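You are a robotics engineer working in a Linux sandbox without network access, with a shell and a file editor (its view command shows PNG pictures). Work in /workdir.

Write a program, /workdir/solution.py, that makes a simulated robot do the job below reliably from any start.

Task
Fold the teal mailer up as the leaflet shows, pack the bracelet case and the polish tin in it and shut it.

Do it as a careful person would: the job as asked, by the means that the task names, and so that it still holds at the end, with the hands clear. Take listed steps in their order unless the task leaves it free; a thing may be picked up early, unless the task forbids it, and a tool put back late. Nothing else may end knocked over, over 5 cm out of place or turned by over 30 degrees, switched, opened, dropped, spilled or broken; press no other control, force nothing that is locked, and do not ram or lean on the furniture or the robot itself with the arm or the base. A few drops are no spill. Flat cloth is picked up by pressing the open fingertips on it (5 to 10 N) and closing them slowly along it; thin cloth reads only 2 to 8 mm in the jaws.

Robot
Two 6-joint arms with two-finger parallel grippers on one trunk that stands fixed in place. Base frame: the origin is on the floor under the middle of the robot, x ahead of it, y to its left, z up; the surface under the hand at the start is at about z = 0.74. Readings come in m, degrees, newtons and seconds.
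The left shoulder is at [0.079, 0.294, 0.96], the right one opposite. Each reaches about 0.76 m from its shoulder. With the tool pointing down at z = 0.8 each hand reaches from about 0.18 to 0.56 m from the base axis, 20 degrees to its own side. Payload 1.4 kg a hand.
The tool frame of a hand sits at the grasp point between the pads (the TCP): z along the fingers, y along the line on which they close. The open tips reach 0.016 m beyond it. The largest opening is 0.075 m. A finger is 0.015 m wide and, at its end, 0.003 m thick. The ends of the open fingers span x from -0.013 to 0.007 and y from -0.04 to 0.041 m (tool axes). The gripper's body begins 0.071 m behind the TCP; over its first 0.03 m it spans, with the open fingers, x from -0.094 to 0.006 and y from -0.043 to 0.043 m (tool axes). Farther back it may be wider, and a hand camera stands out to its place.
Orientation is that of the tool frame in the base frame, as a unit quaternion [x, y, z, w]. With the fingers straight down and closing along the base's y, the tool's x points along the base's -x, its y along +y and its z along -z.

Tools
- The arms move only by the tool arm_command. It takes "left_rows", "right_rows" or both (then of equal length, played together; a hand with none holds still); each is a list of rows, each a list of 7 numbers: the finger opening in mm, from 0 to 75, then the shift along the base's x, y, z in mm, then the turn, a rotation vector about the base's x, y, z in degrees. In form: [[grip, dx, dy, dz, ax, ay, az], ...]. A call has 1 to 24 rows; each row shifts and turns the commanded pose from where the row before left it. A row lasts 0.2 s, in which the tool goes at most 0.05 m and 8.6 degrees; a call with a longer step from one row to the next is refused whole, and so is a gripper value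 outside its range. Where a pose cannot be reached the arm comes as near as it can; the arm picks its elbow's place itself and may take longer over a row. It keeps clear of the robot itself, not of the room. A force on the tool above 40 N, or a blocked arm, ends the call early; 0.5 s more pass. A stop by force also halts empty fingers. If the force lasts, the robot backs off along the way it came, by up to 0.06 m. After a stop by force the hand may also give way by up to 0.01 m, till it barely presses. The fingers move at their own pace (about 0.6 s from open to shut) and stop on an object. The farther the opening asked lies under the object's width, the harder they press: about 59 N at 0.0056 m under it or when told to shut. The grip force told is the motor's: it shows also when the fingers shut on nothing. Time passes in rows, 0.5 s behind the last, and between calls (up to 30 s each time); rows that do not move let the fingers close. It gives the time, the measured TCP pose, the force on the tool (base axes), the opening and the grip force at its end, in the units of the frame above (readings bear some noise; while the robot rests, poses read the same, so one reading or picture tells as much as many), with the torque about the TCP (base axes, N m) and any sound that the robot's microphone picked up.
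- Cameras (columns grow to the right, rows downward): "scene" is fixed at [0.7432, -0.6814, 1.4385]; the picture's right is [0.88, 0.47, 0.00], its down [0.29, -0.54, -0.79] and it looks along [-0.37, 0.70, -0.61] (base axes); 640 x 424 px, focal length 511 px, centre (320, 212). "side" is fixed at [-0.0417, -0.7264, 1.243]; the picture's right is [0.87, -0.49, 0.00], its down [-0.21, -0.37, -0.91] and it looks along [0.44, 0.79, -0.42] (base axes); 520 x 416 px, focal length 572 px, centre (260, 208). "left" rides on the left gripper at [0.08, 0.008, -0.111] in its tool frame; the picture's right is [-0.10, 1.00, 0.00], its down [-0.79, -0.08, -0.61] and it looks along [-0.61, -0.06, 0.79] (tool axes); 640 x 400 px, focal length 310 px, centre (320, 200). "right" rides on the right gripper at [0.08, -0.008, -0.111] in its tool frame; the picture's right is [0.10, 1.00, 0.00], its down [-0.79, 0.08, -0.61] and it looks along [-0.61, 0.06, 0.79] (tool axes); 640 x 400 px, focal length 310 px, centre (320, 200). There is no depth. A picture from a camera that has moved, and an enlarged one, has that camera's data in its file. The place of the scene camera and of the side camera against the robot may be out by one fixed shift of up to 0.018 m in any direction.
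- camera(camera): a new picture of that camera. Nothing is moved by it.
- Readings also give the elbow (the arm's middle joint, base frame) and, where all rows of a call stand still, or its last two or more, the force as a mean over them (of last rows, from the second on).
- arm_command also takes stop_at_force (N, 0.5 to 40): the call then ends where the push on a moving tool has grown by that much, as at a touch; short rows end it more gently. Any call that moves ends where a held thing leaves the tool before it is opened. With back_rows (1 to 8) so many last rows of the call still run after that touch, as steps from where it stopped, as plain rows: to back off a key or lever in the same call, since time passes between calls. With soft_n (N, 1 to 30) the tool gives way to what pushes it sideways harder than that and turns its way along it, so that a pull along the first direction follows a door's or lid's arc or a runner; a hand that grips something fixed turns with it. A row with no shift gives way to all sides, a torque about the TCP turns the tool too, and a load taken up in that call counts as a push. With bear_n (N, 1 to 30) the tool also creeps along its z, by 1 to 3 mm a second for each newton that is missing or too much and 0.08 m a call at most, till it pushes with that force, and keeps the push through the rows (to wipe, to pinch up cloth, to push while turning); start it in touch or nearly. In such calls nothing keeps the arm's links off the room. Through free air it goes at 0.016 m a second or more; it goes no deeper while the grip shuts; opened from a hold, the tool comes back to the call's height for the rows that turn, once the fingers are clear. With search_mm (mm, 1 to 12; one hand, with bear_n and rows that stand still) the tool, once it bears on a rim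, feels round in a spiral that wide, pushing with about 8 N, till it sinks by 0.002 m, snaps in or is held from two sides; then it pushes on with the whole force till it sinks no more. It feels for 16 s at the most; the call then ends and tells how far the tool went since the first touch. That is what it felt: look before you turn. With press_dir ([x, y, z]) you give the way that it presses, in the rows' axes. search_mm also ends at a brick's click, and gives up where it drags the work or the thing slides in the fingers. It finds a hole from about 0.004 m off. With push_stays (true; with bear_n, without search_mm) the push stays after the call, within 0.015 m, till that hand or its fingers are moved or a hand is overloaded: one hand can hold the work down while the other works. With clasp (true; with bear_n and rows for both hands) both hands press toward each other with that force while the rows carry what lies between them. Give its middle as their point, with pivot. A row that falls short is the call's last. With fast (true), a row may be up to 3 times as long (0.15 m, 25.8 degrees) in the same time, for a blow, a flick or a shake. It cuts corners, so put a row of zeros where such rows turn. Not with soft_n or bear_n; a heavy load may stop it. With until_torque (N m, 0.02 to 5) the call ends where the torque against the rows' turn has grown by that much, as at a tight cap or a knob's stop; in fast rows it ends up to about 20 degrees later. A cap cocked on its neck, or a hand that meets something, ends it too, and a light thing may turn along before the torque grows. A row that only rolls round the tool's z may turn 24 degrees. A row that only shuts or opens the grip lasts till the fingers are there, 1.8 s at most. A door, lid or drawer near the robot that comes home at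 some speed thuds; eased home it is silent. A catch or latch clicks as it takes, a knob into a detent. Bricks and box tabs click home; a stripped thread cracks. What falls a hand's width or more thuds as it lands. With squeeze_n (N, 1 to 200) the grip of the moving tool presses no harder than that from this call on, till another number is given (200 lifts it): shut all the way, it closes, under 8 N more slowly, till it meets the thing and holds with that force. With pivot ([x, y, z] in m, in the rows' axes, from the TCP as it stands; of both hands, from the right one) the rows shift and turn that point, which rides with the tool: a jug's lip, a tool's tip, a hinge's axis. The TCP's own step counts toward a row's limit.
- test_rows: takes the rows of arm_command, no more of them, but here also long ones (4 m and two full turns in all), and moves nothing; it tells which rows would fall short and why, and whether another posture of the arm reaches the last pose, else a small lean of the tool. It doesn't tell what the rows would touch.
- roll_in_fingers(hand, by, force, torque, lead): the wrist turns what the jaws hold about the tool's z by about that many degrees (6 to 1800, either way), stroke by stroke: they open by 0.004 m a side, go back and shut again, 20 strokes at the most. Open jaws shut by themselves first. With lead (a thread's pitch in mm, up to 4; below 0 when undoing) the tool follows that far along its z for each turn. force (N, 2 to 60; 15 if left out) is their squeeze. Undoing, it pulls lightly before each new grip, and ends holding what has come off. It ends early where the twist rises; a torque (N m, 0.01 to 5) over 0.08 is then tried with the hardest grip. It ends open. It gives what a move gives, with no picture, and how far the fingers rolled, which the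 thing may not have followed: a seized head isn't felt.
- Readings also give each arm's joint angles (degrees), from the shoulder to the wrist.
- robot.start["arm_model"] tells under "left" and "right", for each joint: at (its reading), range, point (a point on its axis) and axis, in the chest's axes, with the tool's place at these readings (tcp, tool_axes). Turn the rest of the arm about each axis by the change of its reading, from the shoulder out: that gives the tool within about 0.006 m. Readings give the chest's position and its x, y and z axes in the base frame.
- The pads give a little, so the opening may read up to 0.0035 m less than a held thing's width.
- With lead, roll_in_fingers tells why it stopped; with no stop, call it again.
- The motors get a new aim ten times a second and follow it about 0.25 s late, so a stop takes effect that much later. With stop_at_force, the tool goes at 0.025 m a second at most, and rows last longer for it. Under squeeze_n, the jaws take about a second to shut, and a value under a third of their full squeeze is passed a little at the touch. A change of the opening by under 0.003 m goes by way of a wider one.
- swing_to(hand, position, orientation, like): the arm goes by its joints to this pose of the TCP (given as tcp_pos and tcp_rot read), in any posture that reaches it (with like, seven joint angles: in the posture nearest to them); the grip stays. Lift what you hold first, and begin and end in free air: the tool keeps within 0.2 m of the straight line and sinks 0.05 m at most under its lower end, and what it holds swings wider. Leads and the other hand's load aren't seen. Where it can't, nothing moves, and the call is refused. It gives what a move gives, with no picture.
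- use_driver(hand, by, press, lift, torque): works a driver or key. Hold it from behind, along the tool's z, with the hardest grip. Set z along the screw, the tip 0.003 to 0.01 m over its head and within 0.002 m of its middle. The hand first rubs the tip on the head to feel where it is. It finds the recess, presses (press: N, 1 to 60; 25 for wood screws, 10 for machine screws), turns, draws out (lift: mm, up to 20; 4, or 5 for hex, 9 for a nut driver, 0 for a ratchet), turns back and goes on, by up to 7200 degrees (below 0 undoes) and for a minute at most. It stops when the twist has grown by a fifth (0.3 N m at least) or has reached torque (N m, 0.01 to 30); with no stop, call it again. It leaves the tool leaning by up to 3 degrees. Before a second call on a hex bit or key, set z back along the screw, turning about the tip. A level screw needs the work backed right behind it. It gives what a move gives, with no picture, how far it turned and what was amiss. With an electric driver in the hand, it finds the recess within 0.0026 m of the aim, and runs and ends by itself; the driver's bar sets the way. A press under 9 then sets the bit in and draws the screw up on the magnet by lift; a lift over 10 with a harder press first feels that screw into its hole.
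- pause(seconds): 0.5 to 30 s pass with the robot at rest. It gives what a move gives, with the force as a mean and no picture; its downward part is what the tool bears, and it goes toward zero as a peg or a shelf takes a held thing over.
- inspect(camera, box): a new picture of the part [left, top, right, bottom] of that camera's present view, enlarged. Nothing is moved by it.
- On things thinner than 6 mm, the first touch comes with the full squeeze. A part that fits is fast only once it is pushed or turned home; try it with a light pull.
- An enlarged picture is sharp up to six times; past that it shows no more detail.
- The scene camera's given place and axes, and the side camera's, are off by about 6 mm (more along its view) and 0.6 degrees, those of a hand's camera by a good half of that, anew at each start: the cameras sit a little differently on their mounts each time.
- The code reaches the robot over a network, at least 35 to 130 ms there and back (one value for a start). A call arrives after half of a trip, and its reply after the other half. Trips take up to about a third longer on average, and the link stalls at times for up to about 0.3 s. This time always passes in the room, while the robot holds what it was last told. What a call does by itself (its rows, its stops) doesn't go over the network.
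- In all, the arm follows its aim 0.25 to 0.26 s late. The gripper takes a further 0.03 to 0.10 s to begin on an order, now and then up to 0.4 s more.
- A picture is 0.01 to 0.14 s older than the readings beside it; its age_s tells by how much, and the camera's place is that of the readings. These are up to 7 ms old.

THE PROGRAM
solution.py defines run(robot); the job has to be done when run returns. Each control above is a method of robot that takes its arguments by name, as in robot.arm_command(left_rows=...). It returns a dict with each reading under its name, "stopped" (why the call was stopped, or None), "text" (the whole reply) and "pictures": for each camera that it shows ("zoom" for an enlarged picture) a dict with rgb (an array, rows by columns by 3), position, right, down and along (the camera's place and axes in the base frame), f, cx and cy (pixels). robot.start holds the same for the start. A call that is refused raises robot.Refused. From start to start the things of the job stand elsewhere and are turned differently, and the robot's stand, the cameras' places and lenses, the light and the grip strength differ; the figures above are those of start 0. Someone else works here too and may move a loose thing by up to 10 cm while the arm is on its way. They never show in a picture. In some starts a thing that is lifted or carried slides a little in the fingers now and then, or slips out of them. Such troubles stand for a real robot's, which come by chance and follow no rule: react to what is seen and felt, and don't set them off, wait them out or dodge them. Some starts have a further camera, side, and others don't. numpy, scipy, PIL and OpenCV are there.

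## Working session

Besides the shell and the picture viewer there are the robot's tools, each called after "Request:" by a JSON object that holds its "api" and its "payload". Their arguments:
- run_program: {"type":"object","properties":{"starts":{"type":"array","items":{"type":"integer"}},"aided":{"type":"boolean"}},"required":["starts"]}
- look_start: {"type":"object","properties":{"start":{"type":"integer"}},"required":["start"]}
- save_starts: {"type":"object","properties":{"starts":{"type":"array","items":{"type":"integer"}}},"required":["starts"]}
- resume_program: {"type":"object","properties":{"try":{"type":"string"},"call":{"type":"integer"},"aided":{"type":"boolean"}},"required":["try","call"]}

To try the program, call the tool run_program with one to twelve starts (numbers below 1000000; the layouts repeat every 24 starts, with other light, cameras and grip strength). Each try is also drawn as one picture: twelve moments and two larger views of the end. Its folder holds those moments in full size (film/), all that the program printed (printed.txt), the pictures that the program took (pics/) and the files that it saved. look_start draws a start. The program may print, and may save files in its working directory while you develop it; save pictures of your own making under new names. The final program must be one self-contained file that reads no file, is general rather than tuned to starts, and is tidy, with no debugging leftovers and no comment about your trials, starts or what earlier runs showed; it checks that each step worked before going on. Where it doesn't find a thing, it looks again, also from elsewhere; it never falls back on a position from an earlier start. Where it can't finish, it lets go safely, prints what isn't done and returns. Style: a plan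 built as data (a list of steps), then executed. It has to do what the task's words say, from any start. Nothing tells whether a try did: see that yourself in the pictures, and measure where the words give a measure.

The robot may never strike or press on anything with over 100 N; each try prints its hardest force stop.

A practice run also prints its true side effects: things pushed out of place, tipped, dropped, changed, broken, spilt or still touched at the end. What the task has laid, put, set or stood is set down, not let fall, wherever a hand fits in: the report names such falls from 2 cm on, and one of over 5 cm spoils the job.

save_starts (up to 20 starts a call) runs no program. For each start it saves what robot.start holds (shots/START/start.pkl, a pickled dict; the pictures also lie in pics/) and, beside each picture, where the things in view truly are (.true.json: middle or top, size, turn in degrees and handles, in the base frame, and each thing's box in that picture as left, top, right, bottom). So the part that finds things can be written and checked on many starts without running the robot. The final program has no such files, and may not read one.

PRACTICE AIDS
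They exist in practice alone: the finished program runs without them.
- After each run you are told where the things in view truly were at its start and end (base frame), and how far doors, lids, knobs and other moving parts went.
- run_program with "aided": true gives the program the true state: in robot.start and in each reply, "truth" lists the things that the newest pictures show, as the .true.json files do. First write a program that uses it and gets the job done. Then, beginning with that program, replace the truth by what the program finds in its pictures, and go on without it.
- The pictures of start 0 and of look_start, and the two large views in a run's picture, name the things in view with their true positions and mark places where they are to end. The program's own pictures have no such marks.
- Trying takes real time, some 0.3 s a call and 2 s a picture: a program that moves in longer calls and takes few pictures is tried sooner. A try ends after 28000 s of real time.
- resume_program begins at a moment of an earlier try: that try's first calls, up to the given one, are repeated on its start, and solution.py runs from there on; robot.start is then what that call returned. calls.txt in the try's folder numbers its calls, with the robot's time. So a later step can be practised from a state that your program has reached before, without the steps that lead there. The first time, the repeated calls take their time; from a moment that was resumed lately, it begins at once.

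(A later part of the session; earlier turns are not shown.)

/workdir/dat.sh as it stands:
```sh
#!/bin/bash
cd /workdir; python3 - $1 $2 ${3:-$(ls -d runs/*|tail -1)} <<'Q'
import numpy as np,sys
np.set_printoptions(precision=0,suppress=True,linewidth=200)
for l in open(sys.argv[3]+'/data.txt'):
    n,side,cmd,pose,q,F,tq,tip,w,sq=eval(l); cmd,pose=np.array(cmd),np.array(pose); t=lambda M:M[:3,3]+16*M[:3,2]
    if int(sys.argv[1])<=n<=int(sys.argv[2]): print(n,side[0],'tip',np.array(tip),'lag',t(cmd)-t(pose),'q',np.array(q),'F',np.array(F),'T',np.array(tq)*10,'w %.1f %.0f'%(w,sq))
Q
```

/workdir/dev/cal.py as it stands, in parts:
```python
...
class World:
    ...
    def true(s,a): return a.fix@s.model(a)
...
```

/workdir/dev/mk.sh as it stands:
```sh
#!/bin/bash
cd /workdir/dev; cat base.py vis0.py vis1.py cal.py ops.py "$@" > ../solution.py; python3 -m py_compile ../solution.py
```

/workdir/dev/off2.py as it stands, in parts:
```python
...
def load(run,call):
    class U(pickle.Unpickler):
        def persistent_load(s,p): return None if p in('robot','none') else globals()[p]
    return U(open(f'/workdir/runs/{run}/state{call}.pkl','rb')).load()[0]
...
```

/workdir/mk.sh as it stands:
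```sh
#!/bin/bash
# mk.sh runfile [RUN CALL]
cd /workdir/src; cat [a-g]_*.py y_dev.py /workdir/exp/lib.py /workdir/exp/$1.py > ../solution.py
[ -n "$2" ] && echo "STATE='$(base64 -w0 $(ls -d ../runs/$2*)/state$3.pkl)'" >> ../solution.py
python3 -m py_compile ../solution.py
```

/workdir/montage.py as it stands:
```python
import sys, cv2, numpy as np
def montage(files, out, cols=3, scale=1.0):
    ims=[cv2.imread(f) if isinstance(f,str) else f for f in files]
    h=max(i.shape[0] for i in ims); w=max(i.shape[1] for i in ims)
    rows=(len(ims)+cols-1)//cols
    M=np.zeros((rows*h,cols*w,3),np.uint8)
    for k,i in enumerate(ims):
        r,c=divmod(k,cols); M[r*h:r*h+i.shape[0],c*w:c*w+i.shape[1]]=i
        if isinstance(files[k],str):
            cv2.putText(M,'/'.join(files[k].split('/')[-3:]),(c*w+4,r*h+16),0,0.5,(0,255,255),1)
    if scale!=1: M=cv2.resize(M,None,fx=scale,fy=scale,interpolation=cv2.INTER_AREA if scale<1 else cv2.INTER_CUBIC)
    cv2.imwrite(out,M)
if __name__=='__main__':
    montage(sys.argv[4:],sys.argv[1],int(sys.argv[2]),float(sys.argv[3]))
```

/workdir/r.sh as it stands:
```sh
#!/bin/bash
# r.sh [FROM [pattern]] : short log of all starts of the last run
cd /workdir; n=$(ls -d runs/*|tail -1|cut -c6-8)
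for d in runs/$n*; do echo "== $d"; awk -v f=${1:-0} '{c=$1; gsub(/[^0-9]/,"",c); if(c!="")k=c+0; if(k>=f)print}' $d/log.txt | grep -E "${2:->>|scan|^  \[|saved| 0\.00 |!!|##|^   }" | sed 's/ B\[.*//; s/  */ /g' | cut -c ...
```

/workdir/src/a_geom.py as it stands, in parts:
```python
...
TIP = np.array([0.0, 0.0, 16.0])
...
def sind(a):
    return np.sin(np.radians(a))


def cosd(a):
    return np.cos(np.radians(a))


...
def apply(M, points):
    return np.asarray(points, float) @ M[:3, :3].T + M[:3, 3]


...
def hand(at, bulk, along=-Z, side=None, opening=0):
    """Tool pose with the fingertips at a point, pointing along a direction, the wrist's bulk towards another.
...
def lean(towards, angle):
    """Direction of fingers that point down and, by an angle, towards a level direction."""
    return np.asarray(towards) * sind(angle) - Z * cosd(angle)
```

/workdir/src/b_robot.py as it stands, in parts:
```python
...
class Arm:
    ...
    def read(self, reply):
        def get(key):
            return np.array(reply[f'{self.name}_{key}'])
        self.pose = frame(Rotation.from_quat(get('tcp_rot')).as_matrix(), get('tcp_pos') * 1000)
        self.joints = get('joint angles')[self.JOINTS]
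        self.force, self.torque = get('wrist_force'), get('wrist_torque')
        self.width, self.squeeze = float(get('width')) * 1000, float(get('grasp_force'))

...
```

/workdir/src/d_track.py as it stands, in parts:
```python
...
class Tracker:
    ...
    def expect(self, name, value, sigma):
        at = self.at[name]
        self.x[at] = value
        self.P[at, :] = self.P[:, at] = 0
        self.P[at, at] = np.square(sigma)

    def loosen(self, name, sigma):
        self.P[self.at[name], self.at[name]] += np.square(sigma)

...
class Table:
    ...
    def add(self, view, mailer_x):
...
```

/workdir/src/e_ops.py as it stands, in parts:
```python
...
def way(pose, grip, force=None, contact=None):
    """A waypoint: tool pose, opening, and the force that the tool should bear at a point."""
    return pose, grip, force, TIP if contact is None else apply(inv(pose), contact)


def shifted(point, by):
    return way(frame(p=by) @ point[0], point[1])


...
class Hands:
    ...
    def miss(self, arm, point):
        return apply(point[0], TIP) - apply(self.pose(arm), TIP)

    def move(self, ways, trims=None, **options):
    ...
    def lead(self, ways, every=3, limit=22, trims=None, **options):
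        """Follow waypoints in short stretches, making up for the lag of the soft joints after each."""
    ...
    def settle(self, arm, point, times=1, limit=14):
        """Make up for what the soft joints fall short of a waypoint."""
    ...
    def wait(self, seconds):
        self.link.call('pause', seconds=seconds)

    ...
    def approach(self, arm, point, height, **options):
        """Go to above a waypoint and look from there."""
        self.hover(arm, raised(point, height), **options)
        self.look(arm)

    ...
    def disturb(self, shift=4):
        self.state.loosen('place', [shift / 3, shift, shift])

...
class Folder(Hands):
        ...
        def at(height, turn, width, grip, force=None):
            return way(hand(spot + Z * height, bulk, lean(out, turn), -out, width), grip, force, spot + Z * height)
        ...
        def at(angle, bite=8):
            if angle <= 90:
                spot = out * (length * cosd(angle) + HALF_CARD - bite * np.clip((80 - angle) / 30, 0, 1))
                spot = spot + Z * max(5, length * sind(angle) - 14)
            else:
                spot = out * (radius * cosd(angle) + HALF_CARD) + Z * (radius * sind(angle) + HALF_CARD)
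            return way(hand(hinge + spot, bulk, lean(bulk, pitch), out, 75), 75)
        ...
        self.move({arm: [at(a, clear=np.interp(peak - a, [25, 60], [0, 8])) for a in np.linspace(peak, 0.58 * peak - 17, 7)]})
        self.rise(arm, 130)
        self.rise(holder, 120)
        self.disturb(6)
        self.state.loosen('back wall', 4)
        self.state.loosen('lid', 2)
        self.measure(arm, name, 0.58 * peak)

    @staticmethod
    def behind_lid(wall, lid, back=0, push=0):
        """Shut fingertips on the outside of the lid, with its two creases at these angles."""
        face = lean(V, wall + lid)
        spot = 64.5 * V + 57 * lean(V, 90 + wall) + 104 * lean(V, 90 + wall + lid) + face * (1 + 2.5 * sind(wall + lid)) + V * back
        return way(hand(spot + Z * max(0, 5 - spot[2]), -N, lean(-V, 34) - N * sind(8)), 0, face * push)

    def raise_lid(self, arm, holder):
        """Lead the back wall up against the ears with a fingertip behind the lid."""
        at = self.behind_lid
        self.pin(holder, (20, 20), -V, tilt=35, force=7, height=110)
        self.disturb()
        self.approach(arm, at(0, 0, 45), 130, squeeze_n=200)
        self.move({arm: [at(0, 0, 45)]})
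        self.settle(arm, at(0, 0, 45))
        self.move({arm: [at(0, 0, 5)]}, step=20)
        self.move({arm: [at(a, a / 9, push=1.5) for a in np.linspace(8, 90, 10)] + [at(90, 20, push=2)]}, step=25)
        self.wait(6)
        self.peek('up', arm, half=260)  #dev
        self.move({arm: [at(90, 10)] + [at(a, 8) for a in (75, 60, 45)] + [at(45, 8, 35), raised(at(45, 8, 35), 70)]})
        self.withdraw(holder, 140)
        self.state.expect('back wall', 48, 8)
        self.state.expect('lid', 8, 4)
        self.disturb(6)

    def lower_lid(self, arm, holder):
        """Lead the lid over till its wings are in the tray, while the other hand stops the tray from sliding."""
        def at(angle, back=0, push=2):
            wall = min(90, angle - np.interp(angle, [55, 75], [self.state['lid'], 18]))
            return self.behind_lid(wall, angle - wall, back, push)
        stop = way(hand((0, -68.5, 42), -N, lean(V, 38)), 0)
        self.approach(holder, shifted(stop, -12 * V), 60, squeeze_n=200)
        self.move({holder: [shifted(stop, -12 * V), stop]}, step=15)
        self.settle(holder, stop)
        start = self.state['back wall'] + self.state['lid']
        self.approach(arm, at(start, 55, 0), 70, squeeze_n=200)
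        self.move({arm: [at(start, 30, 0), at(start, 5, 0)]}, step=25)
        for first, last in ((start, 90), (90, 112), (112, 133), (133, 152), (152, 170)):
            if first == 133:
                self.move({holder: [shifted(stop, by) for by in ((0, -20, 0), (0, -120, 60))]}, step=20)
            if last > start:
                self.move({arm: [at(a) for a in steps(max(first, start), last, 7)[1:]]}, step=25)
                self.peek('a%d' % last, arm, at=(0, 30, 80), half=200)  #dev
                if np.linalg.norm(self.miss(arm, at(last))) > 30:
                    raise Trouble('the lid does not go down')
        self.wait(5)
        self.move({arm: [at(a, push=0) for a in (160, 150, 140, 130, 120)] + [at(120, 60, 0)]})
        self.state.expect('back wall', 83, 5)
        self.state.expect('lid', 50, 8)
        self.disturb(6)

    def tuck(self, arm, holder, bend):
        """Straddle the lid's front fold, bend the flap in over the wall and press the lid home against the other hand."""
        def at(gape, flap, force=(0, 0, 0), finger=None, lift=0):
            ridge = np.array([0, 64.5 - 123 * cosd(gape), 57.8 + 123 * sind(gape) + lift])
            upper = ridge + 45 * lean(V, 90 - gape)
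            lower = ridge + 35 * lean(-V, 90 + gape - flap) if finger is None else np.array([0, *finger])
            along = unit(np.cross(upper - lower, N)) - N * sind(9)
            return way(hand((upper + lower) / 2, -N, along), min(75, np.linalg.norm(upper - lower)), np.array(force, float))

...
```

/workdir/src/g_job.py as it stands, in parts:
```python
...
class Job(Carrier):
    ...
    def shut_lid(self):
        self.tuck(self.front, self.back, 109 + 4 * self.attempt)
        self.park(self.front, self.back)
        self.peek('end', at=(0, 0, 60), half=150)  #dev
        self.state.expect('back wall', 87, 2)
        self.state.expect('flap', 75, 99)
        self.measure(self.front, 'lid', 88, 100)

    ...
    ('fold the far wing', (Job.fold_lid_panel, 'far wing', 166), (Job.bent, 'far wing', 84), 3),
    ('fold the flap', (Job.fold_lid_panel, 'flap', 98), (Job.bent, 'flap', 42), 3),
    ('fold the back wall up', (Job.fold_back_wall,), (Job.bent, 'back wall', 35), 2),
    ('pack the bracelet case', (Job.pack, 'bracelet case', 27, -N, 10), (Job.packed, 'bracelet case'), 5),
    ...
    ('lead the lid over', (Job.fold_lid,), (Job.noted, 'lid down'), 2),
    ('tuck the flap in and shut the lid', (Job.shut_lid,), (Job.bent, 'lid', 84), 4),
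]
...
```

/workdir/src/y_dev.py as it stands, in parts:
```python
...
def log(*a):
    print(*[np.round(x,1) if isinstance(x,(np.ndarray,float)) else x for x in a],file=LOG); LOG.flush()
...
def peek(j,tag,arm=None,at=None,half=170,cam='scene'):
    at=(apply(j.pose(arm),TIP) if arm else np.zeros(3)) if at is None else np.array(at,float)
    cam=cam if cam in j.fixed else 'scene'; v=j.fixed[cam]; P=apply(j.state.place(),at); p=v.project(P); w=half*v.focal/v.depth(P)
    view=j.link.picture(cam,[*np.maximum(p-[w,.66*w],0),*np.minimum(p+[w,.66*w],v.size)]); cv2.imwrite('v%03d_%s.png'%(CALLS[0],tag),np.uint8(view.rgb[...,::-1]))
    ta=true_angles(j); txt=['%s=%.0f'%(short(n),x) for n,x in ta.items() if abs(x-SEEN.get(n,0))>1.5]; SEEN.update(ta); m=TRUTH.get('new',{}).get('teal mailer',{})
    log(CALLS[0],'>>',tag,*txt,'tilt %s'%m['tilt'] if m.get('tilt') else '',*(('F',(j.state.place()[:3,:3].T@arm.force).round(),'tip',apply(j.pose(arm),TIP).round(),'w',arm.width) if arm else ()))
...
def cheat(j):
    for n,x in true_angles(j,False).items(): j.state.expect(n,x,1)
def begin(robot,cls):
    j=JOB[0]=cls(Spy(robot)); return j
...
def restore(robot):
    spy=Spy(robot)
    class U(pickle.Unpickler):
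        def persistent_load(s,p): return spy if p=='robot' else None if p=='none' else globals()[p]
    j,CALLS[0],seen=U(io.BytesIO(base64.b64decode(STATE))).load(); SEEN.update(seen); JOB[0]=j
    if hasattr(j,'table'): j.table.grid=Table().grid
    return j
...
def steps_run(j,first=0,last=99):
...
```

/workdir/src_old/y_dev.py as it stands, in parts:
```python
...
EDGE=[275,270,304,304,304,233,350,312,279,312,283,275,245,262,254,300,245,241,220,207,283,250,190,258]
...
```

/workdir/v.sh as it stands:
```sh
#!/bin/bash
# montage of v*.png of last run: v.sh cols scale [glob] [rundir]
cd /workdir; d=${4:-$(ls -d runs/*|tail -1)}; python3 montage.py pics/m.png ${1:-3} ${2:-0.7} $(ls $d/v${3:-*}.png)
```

```bash
cd /workdir; d=runs/063_start8; python3 montage.py pics/m.png 3 0.75 $d/v514_a170.png $d/v530_straddle.png $d/v534_bent.png $d/v536_in.png $d/v539_home.png $d/v544_end.png; python3 - <<'Q'
import json
t=json.load(open('shots/8/pics/000_scene.true.json')) if __import__('os').path.exists('shots/8/pics/000_scene.true.json') else None
print(str(t)[:1500])
Q
cat $d/printed.txt | tail -30
```

```text
{'time_s': 0.0, 'things': [{'name': 'teal mailer', 'centre': [0.421, 0.046, 0.741], 'size': [0.172, 0.129, 0.002], 'yaw': 167.0, 'tilt': 0, 'foot_top_z': [0.74, 0.742], 'box': [296, 199, 426, 280]}, {'name': 'bracelet case', 'centre': [0.548, 0.357, 0.748], 'size': [0.125, 0.042, 0.017], 'yaw': -2.0, 'tilt': 0, 'foot_top_z': [0.74, 0.757], 'box': [143, 319, 241, 378]}, {'name': 'teal mailer inside', 'top': [0.421, 0.045, 0.742], 'size': [0.146, 0.096], 'yaw': 167.0}, {'name': 'polish tin', 'centre': [0.363, -0.313, 0.748], 'size': [0.052, 0.052, 0.017], 'yaw': 94.0, 'tilt': 0, 'foot_top_z': [0.74, 0.757], 'box': [452, 132, 458, 146]}, {'name': 'teal mailer right front ear',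 'centre': [0.331, 0.161, 0.741], 'handles': [[0.34, 0.182, 0.741]], 'moves': 'turns', 'axis': [0.97, -0.23, 0.0], 'pivot': [0.323, 0.133, 0.741], 'now': -0.0, 'shut_open': [90.0, 0.0], 'box': [367, 279, 419, 317]}, {'name': 'teal mailer right lid wing', 'centre': [0.277, -0.111, 0.741], 'handles': [[0.254, -0.121, 0.741]], 'moves': 'turns', 'axis': [0.23, 0.97, 0.0], 'pivot': [0.299, -0.113, 0.741], 'now': 0.0, 'shut_open': [90.0, 0.0], 'box': [441, 186, 489, 218]}, {'name': 'teal mailer right back ear', 'centre': [0.289, -0.017, 0.741], 'handles': [[0.288, -0.04, 0.741]], 'moves': 'turns', 'axis': [-0.97, 0.23, 0.0], 'pivot': [0.295, 0.012, 0.741], 'now': 0.0, 'shut_open': [90.0, 0.0], 'box': [427, 219, 467, 249]}, {'name': 'teal mailer right side', 'centre': [0.309, 0.072, 0.741], 'moves': 'turns', 'axis
```

View /workdir/pics/m.png

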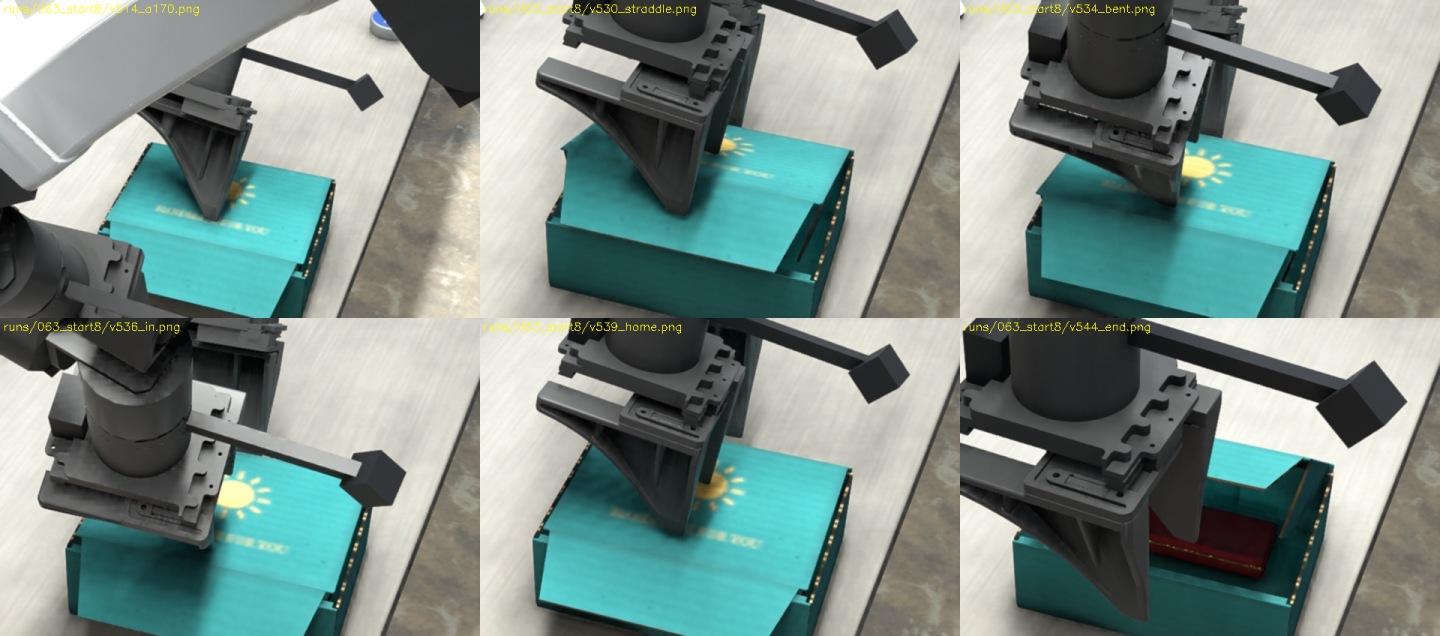

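```bash
cd /workdir
python3 - <<'Q'
s=open('src/e_ops.py').read()
i=s.index("    def tuck(self")
s=s[:i]+'''    @staticmethod
    def cradle(gape, off=(0, 0, 0), push=0):
        """One fingertip behind the back wall and the other on the lid, which stands open by an angle."""
        along = lean(-V, gape + 8.5) - N * sind(5)
        pose = hand(np.add((0, 66.5, 46), off), -N, along, V, 75)
        return way(pose, 75, lean(V, 180 - gape) * push, apply(pose, TIP) + 37 * lean(-V, 98.5 + gape))

    def tuck(self, arm, holder, reach):
        """Hold the lid ajar, push the flap's edge in over the front wall and lower the lid behind it."""
        def finger(v, z):
            return way(hand((0, v, z), -N, lean(V, 12) - N * sind(5)), 0)
        ajar = 31
        self.approach(holder, self.cradle(ajar, (0, 30, 25)), 70, squeeze_n=200)
        self.move({holder: [self.cradle(ajar, (0, 30, 25))]})
        self.lead({holder: [self.cradle(ajar, off) for off in ((0, 18, 14), (0, 9, 7), (0, 2, 0), (0, 2, 0))]}, 2, 10, step=12)
        self.state.expect('back wall', 87, 2)
        self.state.expect('lid', 93 - ajar, 5)
        self.state.loosen('flap', 6)
        self.disturb(5)
        self.approach(arm, finger(-115, 75), 40, squeeze_n=200)
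        self.peek('cradle', holder, at=(0, 0, 80), half=150)  #dev
        edge = [(-40 - 49 * cosd(a), 120 - 49 * sind(a)) for a in np.linspace(self.state['flap'] - ajar, 76, 6)]
        path = [finger(v - 3, max(65, z - 14)) for v, z in edge[:-1]] + [finger(reach, 65)] * 3
        self.move({arm: [shifted(path[0], -14 * V)]})
        self.settle(arm, shifted(path[0], -14 * V))
        trims = {arm: np.zeros(3), holder: np.zeros(3)}
        for k in range(0, 8, 2):  #dev
            trims = self.lead({arm: path[k:k + 2], holder: [self.cradle(ajar)]}, 2, 18, trims, step=12)  #dev
            self.peek('bend', arm, at=(0, 0, 80), half=150)  #dev
            log('   trim', trims[arm], self.miss(arm, path[k + 1]), trims[holder], self.miss(holder, self.cradle(ajar)))  #dev
        down = [self.cradle(gape, push=push) for gape, push in ((27, 1), (23, 2), (19, 3), (16, 3))]
        trims = self.lead({arm: [finger(reach, z) for z in (64, 63, 62, 62)], holder: down}, 2, 18, trims, step=8)
        self.peek('in', arm, at=(0, 0, 80), half=150)  #dev
        log('   trim', trims[arm], self.miss(arm, finger(reach, 62)), trims[holder], self.miss(holder, down[-1]))  #dev
        self.move({arm: [finger(-75, 68), finger(-115, 110)], holder: [self.cradle(16, push=3)]}, step=15)
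        self.peek('off', holder, at=(0, 0, 80), half=150)  #dev
        self.move({holder: [self.cradle(gape, push=push) for gape, push in ((10, 5), (5, 7), (0, 9), (0, 10))]}, step=8)
        self.peek('home', holder, at=(0, 0, 60), half=150)  #dev
        self.wait(8)
        self.move({holder: [self.cradle(0, off) for off in ((0, 2, 3), (0, 12, 25), (0, 30, 100))]}, step=15)
        self.disturb(6)
'''
s=s.replace("(133, 152), (152, 170)):","(133, 148), (148, 162)):").replace("for a in (160, 150, 140, 130, 120)]","for a in (155, 145, 135, 125, 115)]").replace("[at(120, 60, 0)]","[at(115, 60, 0)]")
s=s.replace("self.state.expect('lid', 50, 8)\n","self.state.expect('lid', 45, 8)\n")
open('src/e_ops.py','w').write(s)
s=open('src/g_job.py').read()
s=s.replace("self.tuck(self.front, self.back, 109 + 4 * self.attempt)","self.tuck(self.front, self.back, -55 + 3 * self.attempt)")
s=s.replace("'flap', 98), (Job.bent, 'flap', 42)","'flap', 110), (Job.bent, 'flap', 52)").replace("(Job.bent, 'back wall', 35)","(Job.bent, 'back wall', 25)")
s=s.replace("(Job.bent, 'lid', 84), 4)","(Job.bent, 'lid', 84), 1)")
open('src/g_job.py','w').write(s)
Q
cat > exp/b.py <<'Q'
def run(robot):
    if robot.start['time']<1:
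        j=begin(robot,Job); steps_run(j,0,4); return
    j=restore(robot); cheat(j)
    steps_run(j,23,23)
Q
./mk.sh b 063 518
```

```text
(no output)
```

Request:
{"api": "resume_program", "payload": {"try": "063_start8", "call": 518, "aided": true}}

```text
start 8: the program ran to its end; ended at 772 s after 38 calls; force stops 0; side effects: none; picture: runs/064_start8/film.png
truly, at the start (base frame, m): teal mailer middle [0.421, 0.046, 0.741], turned 167.0 degrees; bracelet case middle [0.548, 0.357, 0.748], turned -2.0 degrees; teal mailer inside top [0.421, 0.045, 0.742], turned 167.0 degrees; polish tin middle [0.363, -0.313, 0.748], turned 94.0 degrees; teal mailer right front ear middle [0.331, 0.161, 0.741], turned to -0.0 degrees (shut 90.0, open 0.0); teal mailer right lid wing middle [0.277, -0.111, 0.741], turned to 0.0 degrees (shut 90.0, open 0.0); teal mailer right back ear middle [0.289, -0.017, 0.741], turned to 0.0 degrees (shut 90.0, open 0.0); teal mailer right side middle [0.309, 0.072, 0.741], turned to -0.0 degrees (shut 90.0, open 0.0); teal mailer lid middle [0.379, -0.132, 0.741], turned to -0.0 degrees (shut 90.0, open 0.0); teal mailer back wall middle [0.399, -0.045, 0.741], turned to -0.0 degrees (shut 90.0, open 0.0); teal mailer front wall middle [0.442, 0.137, 0.741], turned to -0.0 degrees (shut 90.0, open 0.0); teal mailer wall top middle [0.449, 0.167, 0.741], turned to -0.0 degrees (shut 90.0, open 0.0); teal mailer inner wall middle [0.456, 0.196, 0.741], turned to -0.0 degrees (shut 90.0, open 0.0); teal mailer lid flap middle [0.359, -0.215, 0.741], turned to -0.0 degrees (shut 90.0, open 0.0); teal mailer left lid wing middle [0.479, -0.159, 0.741], turned to 0.0 degrees (shut 90.0, open 0.0); teal mailer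 left back ear middle [0.511, -0.069, 0.741], turned to 0.0 degrees (shut 90.0, open 0.0)
truly, at the end (base frame, m): teal mailer middle [0.426, 0.146, 0.741], turned -174.0 degrees; bracelet case middle [0.434, 0.119, 0.75], turned 5.0 degrees; teal mailer inside top [0.426, 0.145, 0.742], turned -174.0 degrees; polish tin middle [0.363, -0.313, 0.748], turned 94.0 degrees; teal mailer wall top middle [0.419, 0.208, 0.798], turned to 89.9 degrees (shut 90.0, open 0.0); teal mailer front wall middle [0.419, 0.21, 0.77], turned to 89.5 degrees (shut 90.0, open 0.0); teal mailer inner wall middle [0.419, 0.205, 0.77], turned to 89.4 degrees (shut 90.0, open 0.0); teal mailer lid flap middle [0.42, 0.202, 0.767], turned to 85.3 degrees (shut 90.0, open 0.0); teal mailer lid middle [0.426, 0.141, 0.795], turned to 94.6 degrees (shut 90.0, open 0.0); teal mailer right lid wing middle [0.348, 0.135, 0.774], turned to 102.0 degrees (shut 90.0, open 0.0); teal mailer right side middle [0.34, 0.137, 0.77], turned to 89.6 degrees (shut 90.0, open 0.0); teal mailer left lid wing middle [0.504, 0.151, 0.774], turned to 101.7 degrees (shut 90.0, open 0.0); teal mailer left side middle [0.511, 0.155, 0.77], turned to 89.6 degrees (shut 90.0, open 0.0); teal mailer right back ear middle [0.375, 0.078, 0.769], turned to 89.5 degrees (shut 90.0, open 0.0); teal mailer back wall middle [0.432, 0.081, 0.77], turned to 88.3 degrees (shut 90.0, open 0.0); copper face plate middle [0.5, -0.65, 0.747], turned -90.0 degrees
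truly, parts that move: teal mailer right front ear turns from 90 (shut) to 0 (open) degrees: -0 at the start, -0 to -0 on the way, -0 at the end; teal mailer right lid wing turns from 90 (shut) to 0 (open) degrees: 0 at the start, 0 to 102.5 on the way, 102 at the end; teal mailer right back ear turns from 90 (shut) to 0 (open) degrees: 0 at the start, 0 to 93.1 on the way, 89.5 at the end; teal mailer right side turns from 90 (shut) to 0 (open) degrees: -0 at the start, -0 to 89.6 on the way, 89.6 at the end; teal mailer lid turns from 90 (shut) to 0 (open) degrees: -0 at the start, -0.7 to 94.6 on the way, 94.6 at the end; teal mailer back wall turns from 90 (shut) to 0 (open) degrees: -0 at the start, -0 to 90.6 on the way, 88.3 at the end; teal mailer front wall turns from 90 (shut) to 0 (open) degrees: -0 at the start, -0 to 90.4 on the way, 89.5 at the end; teal mailer wall top turns from 90 (shut) to 0 (open) degrees: -0 at the start, -0 to 90.4 on the way, 89.9 at the end
FAILED 23 tuck the flap in and shut the lid stopped in row 7 (right hand): the arm was blocked (hand on something outside); the commanded pose is now the measured one
```

```bash
cd /workdir; ./r.sh 518; ./dat.sh 518 560; ./v.sh 3 0.75
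```

```text
== runs/064_start8
526 >> cradle F [ 2. 1. -0.] tip [ 2. 39. 70.] w 74.6
530 >> bend F [-4. -1. 1.] tip [ -1. -88. 86.] w 0.0
 trim [ 0.5 1.5 -2. ] [ 0.7 2.1 -2.8] [-0.6 -1.1 -0.4] [-0.8 -1.5 -0.5]
532 >> bend flap=67 F [-2. -2. 1.] tip [ 0. -79. 67.] w 0.0
 trim [ 0.4 5.8 -1.5] [-0.1 6.1 0.6] [-1.1 -2. -0.7] [-0.7 -1.4 -0.5]
534 >> bend lid=61 flap=87 F [-1. -3. -2.] tip [ 1. -68. 61.] w 0.0
 trim [-0.6 14.7 1.5] [-1.4 12.8 4.3] [-1.5 -2.3 -2.6] [-0.6 -0.4 -2.7]
536 >> bend flap=104 lid=56 bw=88 F [ 0. -3. -2.] tip [ 2. -57. 61.] w 0.0
 trim [-1.7 15.9 4.1] [-1.6 1.7 3.7] [-1.5 -1.6 -6.1] [ 0. 1. -5.]
539 >> in flap=102 lid=79 F [-1. -2. -1.] tip [ -0. -57. 62.] w 0.0
 trim [-1.6 16.7 4.1] [0.2 2.3 0.5] [ 4.3 -1.8 -5.9] [ 4.9 -0.2 2.7]
541 >> off lid=86 flap=92 F [-2. 2. 1.] tip [-5. 32. 53.] w 74.6
 [542] right hand out of reach, approached as far as the arm can: row 6 (row 6: the arm can't take that pose from this posture; short by 0.007 m and 3.0 degrees)
 [543] right hand out of reach, approached as far as the arm can: row 7 (row 7: the arm can't take that pose from this posture; short by 0.008 m and 3.0 degrees)
 [544] right hand out of reach, approached as far as the arm can: row 6 (row 6: the arm can't take that pose from this posture; short by 0.003 m and 1.0 degrees)
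 [545] right hand out of reach, approached as far as the arm can: row 6 (row 6: the arm can't take that pose from this posture; short by 0.004 m and 1.0 degrees) | stoppe
!! trouble stopped in row 7 (right hand): the arm was blocked (hand on something outside); the commanded pose is now the measured one
 [551] right hand out of reach, approached as far as the arm can: row 1 (row 1: the arm can't take that pose from this posture; short by 0.019 m and 1.0 degrees)
 [552] right hand out of reach, approached as far as the arm can: row 1 (row 1: the arm can't take that pose from this posture; short by 0.028 m and 0.0 degrees)
 [553] right hand out of reach, approached as far as the arm can: row 1 (row 1: the arm can't take that pose from this posture; short by 0.028 m and 0.0 degrees)
 [554] right hand out of reach, approached as far as the arm can: row 1 (row 1: the arm can't take that pose from this posture; short by 0.027 m and 0.0 degrees)
!! FAILED 23 tuck the flap in and shut the lid stopped in row 7 (right hand): the arm was blocked (hand on something outside); the commanded pose is now the measured one
519 r tip [ -0.  71. 164.] lag [-0.  4.  1.] q [31. 42. 72. 42. 57. 34.] F [-8. -4. -1.] T [-0. -0.  1.] w 74.5 0
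521 r tip [-3. 69. 98.] lag [-3.  1. -3.] q [31. 47. 79. 30. 57. 34.] F [3. 0. 1.] T [-0.  1.  0.] w 74.5 0
522 r tip [ 0. 50. 78.] lag [-0.  3. -1.] q [34. 50. 78. 27. 57. 37.] F [-3. -2.  1.] T [0. 0. 0.] w 74.5 0
523 r tip [ 0. 41. 70.] lag [ 0.  3. -1.] q [34. 52. 77. 26. 58. 38.] F [-3. -3.  1.] T [-0.  0.  0.] w 74.5 0
524 l tip [   0. -118.  117.] lag [ 0. -4. -2.] q [  1.  20. 105.  43.  77.  10.] F [1. 0. 2.] T [ 0.  0. -1.] w 0.0 41
527 l tip [  -1. -107.   94.] lag [-1. -3. -2.] q [  3.  23. 107.  38.  77.  12.] F [-1.  0.  1.] T [ 0.  0. -0.] w 0.0 41
528 l tip [   0. -104.   93.] lag [-0. -3. -2.] q [  3.  23. 107.  38.  77.  12.] F [ 0.  1. -0.] T [0. 0. 0.] w 0.0 41
529 l tip [ -1. -88.  86.] lag [-1. -2. -3.] q [  6.  24. 108.  36.  77.  15.] F [4. 1. 1.] T [1. 0. 0.] w 0.0 42
529 r tip [ 1. 39. 70.] lag [ 1.  2. -1.] q [34. 52. 76. 26. 58. 38.] F [-3. -2.  0.] T [0. 0. 0.] w 74.6 0
531 l tip [  0. -79.  67.] lag [ 0. -8. -1.] q [  8.  26. 109.  32.  79.  17.] F [2. 3. 1.] T [ 0.  1. -1.] w 0.0 41
531 r tip [ 1. 39. 70.] lag [ 1.  2. -1.] q [34. 52. 76. 26. 58. 38.] F [-3. -3.  1.] T [0. 0. 0.] w 74.5 0
533 l tip [  1. -68.  61.] lag [  2. -19.   3.] q [ 10.  27. 109.  31.  81.  19.] F [ 1.  3. -2.] T [-0.  0. -1.] w 0.0 41
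533 r tip [ 1. 38. 73.] lag [ 1.  3. -4.] q [34. 52. 76. 27. 57. 38.] F [-2. -2.  2.] T [ 1. -0. -0.] w 74.5 0
535 l tip [  2. -57.  61.] lag [  3. -17.   6.] q [ 12.  28. 107.  32.  81.  21.] F [-1.  3. -2.] T [ 1.  0. -0.] w 0.0 41
535 r tip [-0. 37. 75.] lag [ 1.  1. -8.] q [34. 52. 75. 27. 57. 38.] F [-4. -4.  2.] T [ 1. -1.  0.] w 74.5 0
537 l tip [  0. -54.  63.] lag [  3. -15.   4.] q [ 12.  28. 106.  33.  81.  21.] F [0. 3. 0.] T [-2. -1. -0.] w 0.0 41
537 r tip [-3. 35. 68.] lag [ -2.   2. -18.] q [36. 55. 67. 36. 64. 37.] F [ -8. -10.   5.] T [3. 0. 0.] w 74.5 0
538 l tip [ -0. -57.  62.] lag [  3. -18.   5.] q [ 12.  29. 106.  33.  81.  21.] F [ 0.  2. -1.] T [-0.  0. -0.] w 0.0 41
538 r tip [-5. 33. 59.] lag [ -5.   1. -20.] q [38. 59. 59. 43. 70. 37.] F [ 3. -1.  4.] T [3. 0. 1.] w 74.5 0
540 l tip [   3. -116.  106.] lag [ 3. -1.  4.] q [  1.  22. 106.  42.  77.  10.] F [-2.  0. -2.] T [ 0. -0. -0.] w 0.0 41
540 r tip [-5. 32. 53.] lag [-4. -1. -6.] q [39. 60. 58. 44. 72. 37.] F [ 2. -2.  1.] T [0. 0. 0.] w 74.6 0
542 r tip [-13.  21.  48.] lag [ -1. -13. -51.] q [43. 80. 16. 71. 83. 37.] F [-2. -3. 10.] T [4. 0. 1.] w 74.5 0
543 r tip [-12.  21.  46.] lag [ -0. -14. -50.] q [43. 80. 15. 72. 82. 38.] F [-0. -5. 18.] T [7. 1. 2.] w 74.5 0
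544 r tip [-11.  21.  44.] lag [  1. -13. -47.] q [42. 82. 14. 73. 82. 38.] F [-1. -8. 26.] T [12.  2.  3.] w 74.6 0
545 r tip [-11.  21.  48.] lag [  1. -14. -51.] q [42. 78. 21. 69. 80. 38.] F [-0. -1.  2.] T [ 1. -0.  0.] w 74.7 0
546 l tip [   2. -117.  106.] lag [0. 0. 0.] q [  1.  21. 106.  42.  77.  10.] F [ 0. -0. -0.] T [ 0.  0. -0.] w 11.9 0
547 l tip [   8. -128.  161.] lag [2. 1. 4.] q [-0. 17. 99. 54. 77.  9.] F [-1.  0. -3.] T [ 0. -0.  0.] w 11.9 0
548 l tip [  10. -128.  168.] lag [ 1. -0.  2.] q [-0. 16. 98. 56. 77.  9.] F [-1. -0. -1.] T [ 0. -0. -0.] w 11.9 0
549 r tip [-12.  21.  49.] lag [ 0. -0.  0.] q [42. 78. 21. 69. 81. 38.] F [-1. -2.  3.] T [2. 0. 0.] w 74.7 0
550 r tip [-0. 37. 86.] lag [ 5.  1. 20.] q [42. 70. 27. 72. 82. 38.] F [-5. -4. -0.] T [ 1. -0.  0.] w 74.6 0
551 r tip [ -1.  38. 108.] lag [-1.  2. 62.] q [42. 72. 19. 78. 82. 38.] F [3. 2. 0.] T [ 0. -0.  0.] w 74.6 0
552 r tip [  0.  40. 106.] lag [ 0.  4. 64.] q [42. 71. 20. 78. 82. 37.] F [ 4.  3. -1.] T [ 1.  0. -0.] w 74.6 0
553 r tip [  3.  40. 109.] lag [ 3.  5. 61.] q [42. 71. 19. 79. 82. 38.] F [ 0. -1. -0.] T [ 1.  0. -0.] w 74.6 0
554 r tip [  3.  40. 114.] lag [ 3.  4. 55.] q [42. 71. 18. 80. 82. 38.] F [ 2.  0. -1.] T [0. 0. 0.] w 74.6 0
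555 l tip [  39. -198.  168.] lag [-1.  2.  1.] q [ -5.  14. 101.  60.  88.  -4.] F [2. 0. 1.] T [-0. -0. -0.] w 11.9 0
555 r tip [122. 474. 169.] lag [ 1. -2.  0.] q [ -9.  14. 101.  66.  88.  -8.] F [-4.  1. -2.] T [ 0. -0. -1.] w 74.6 0
```

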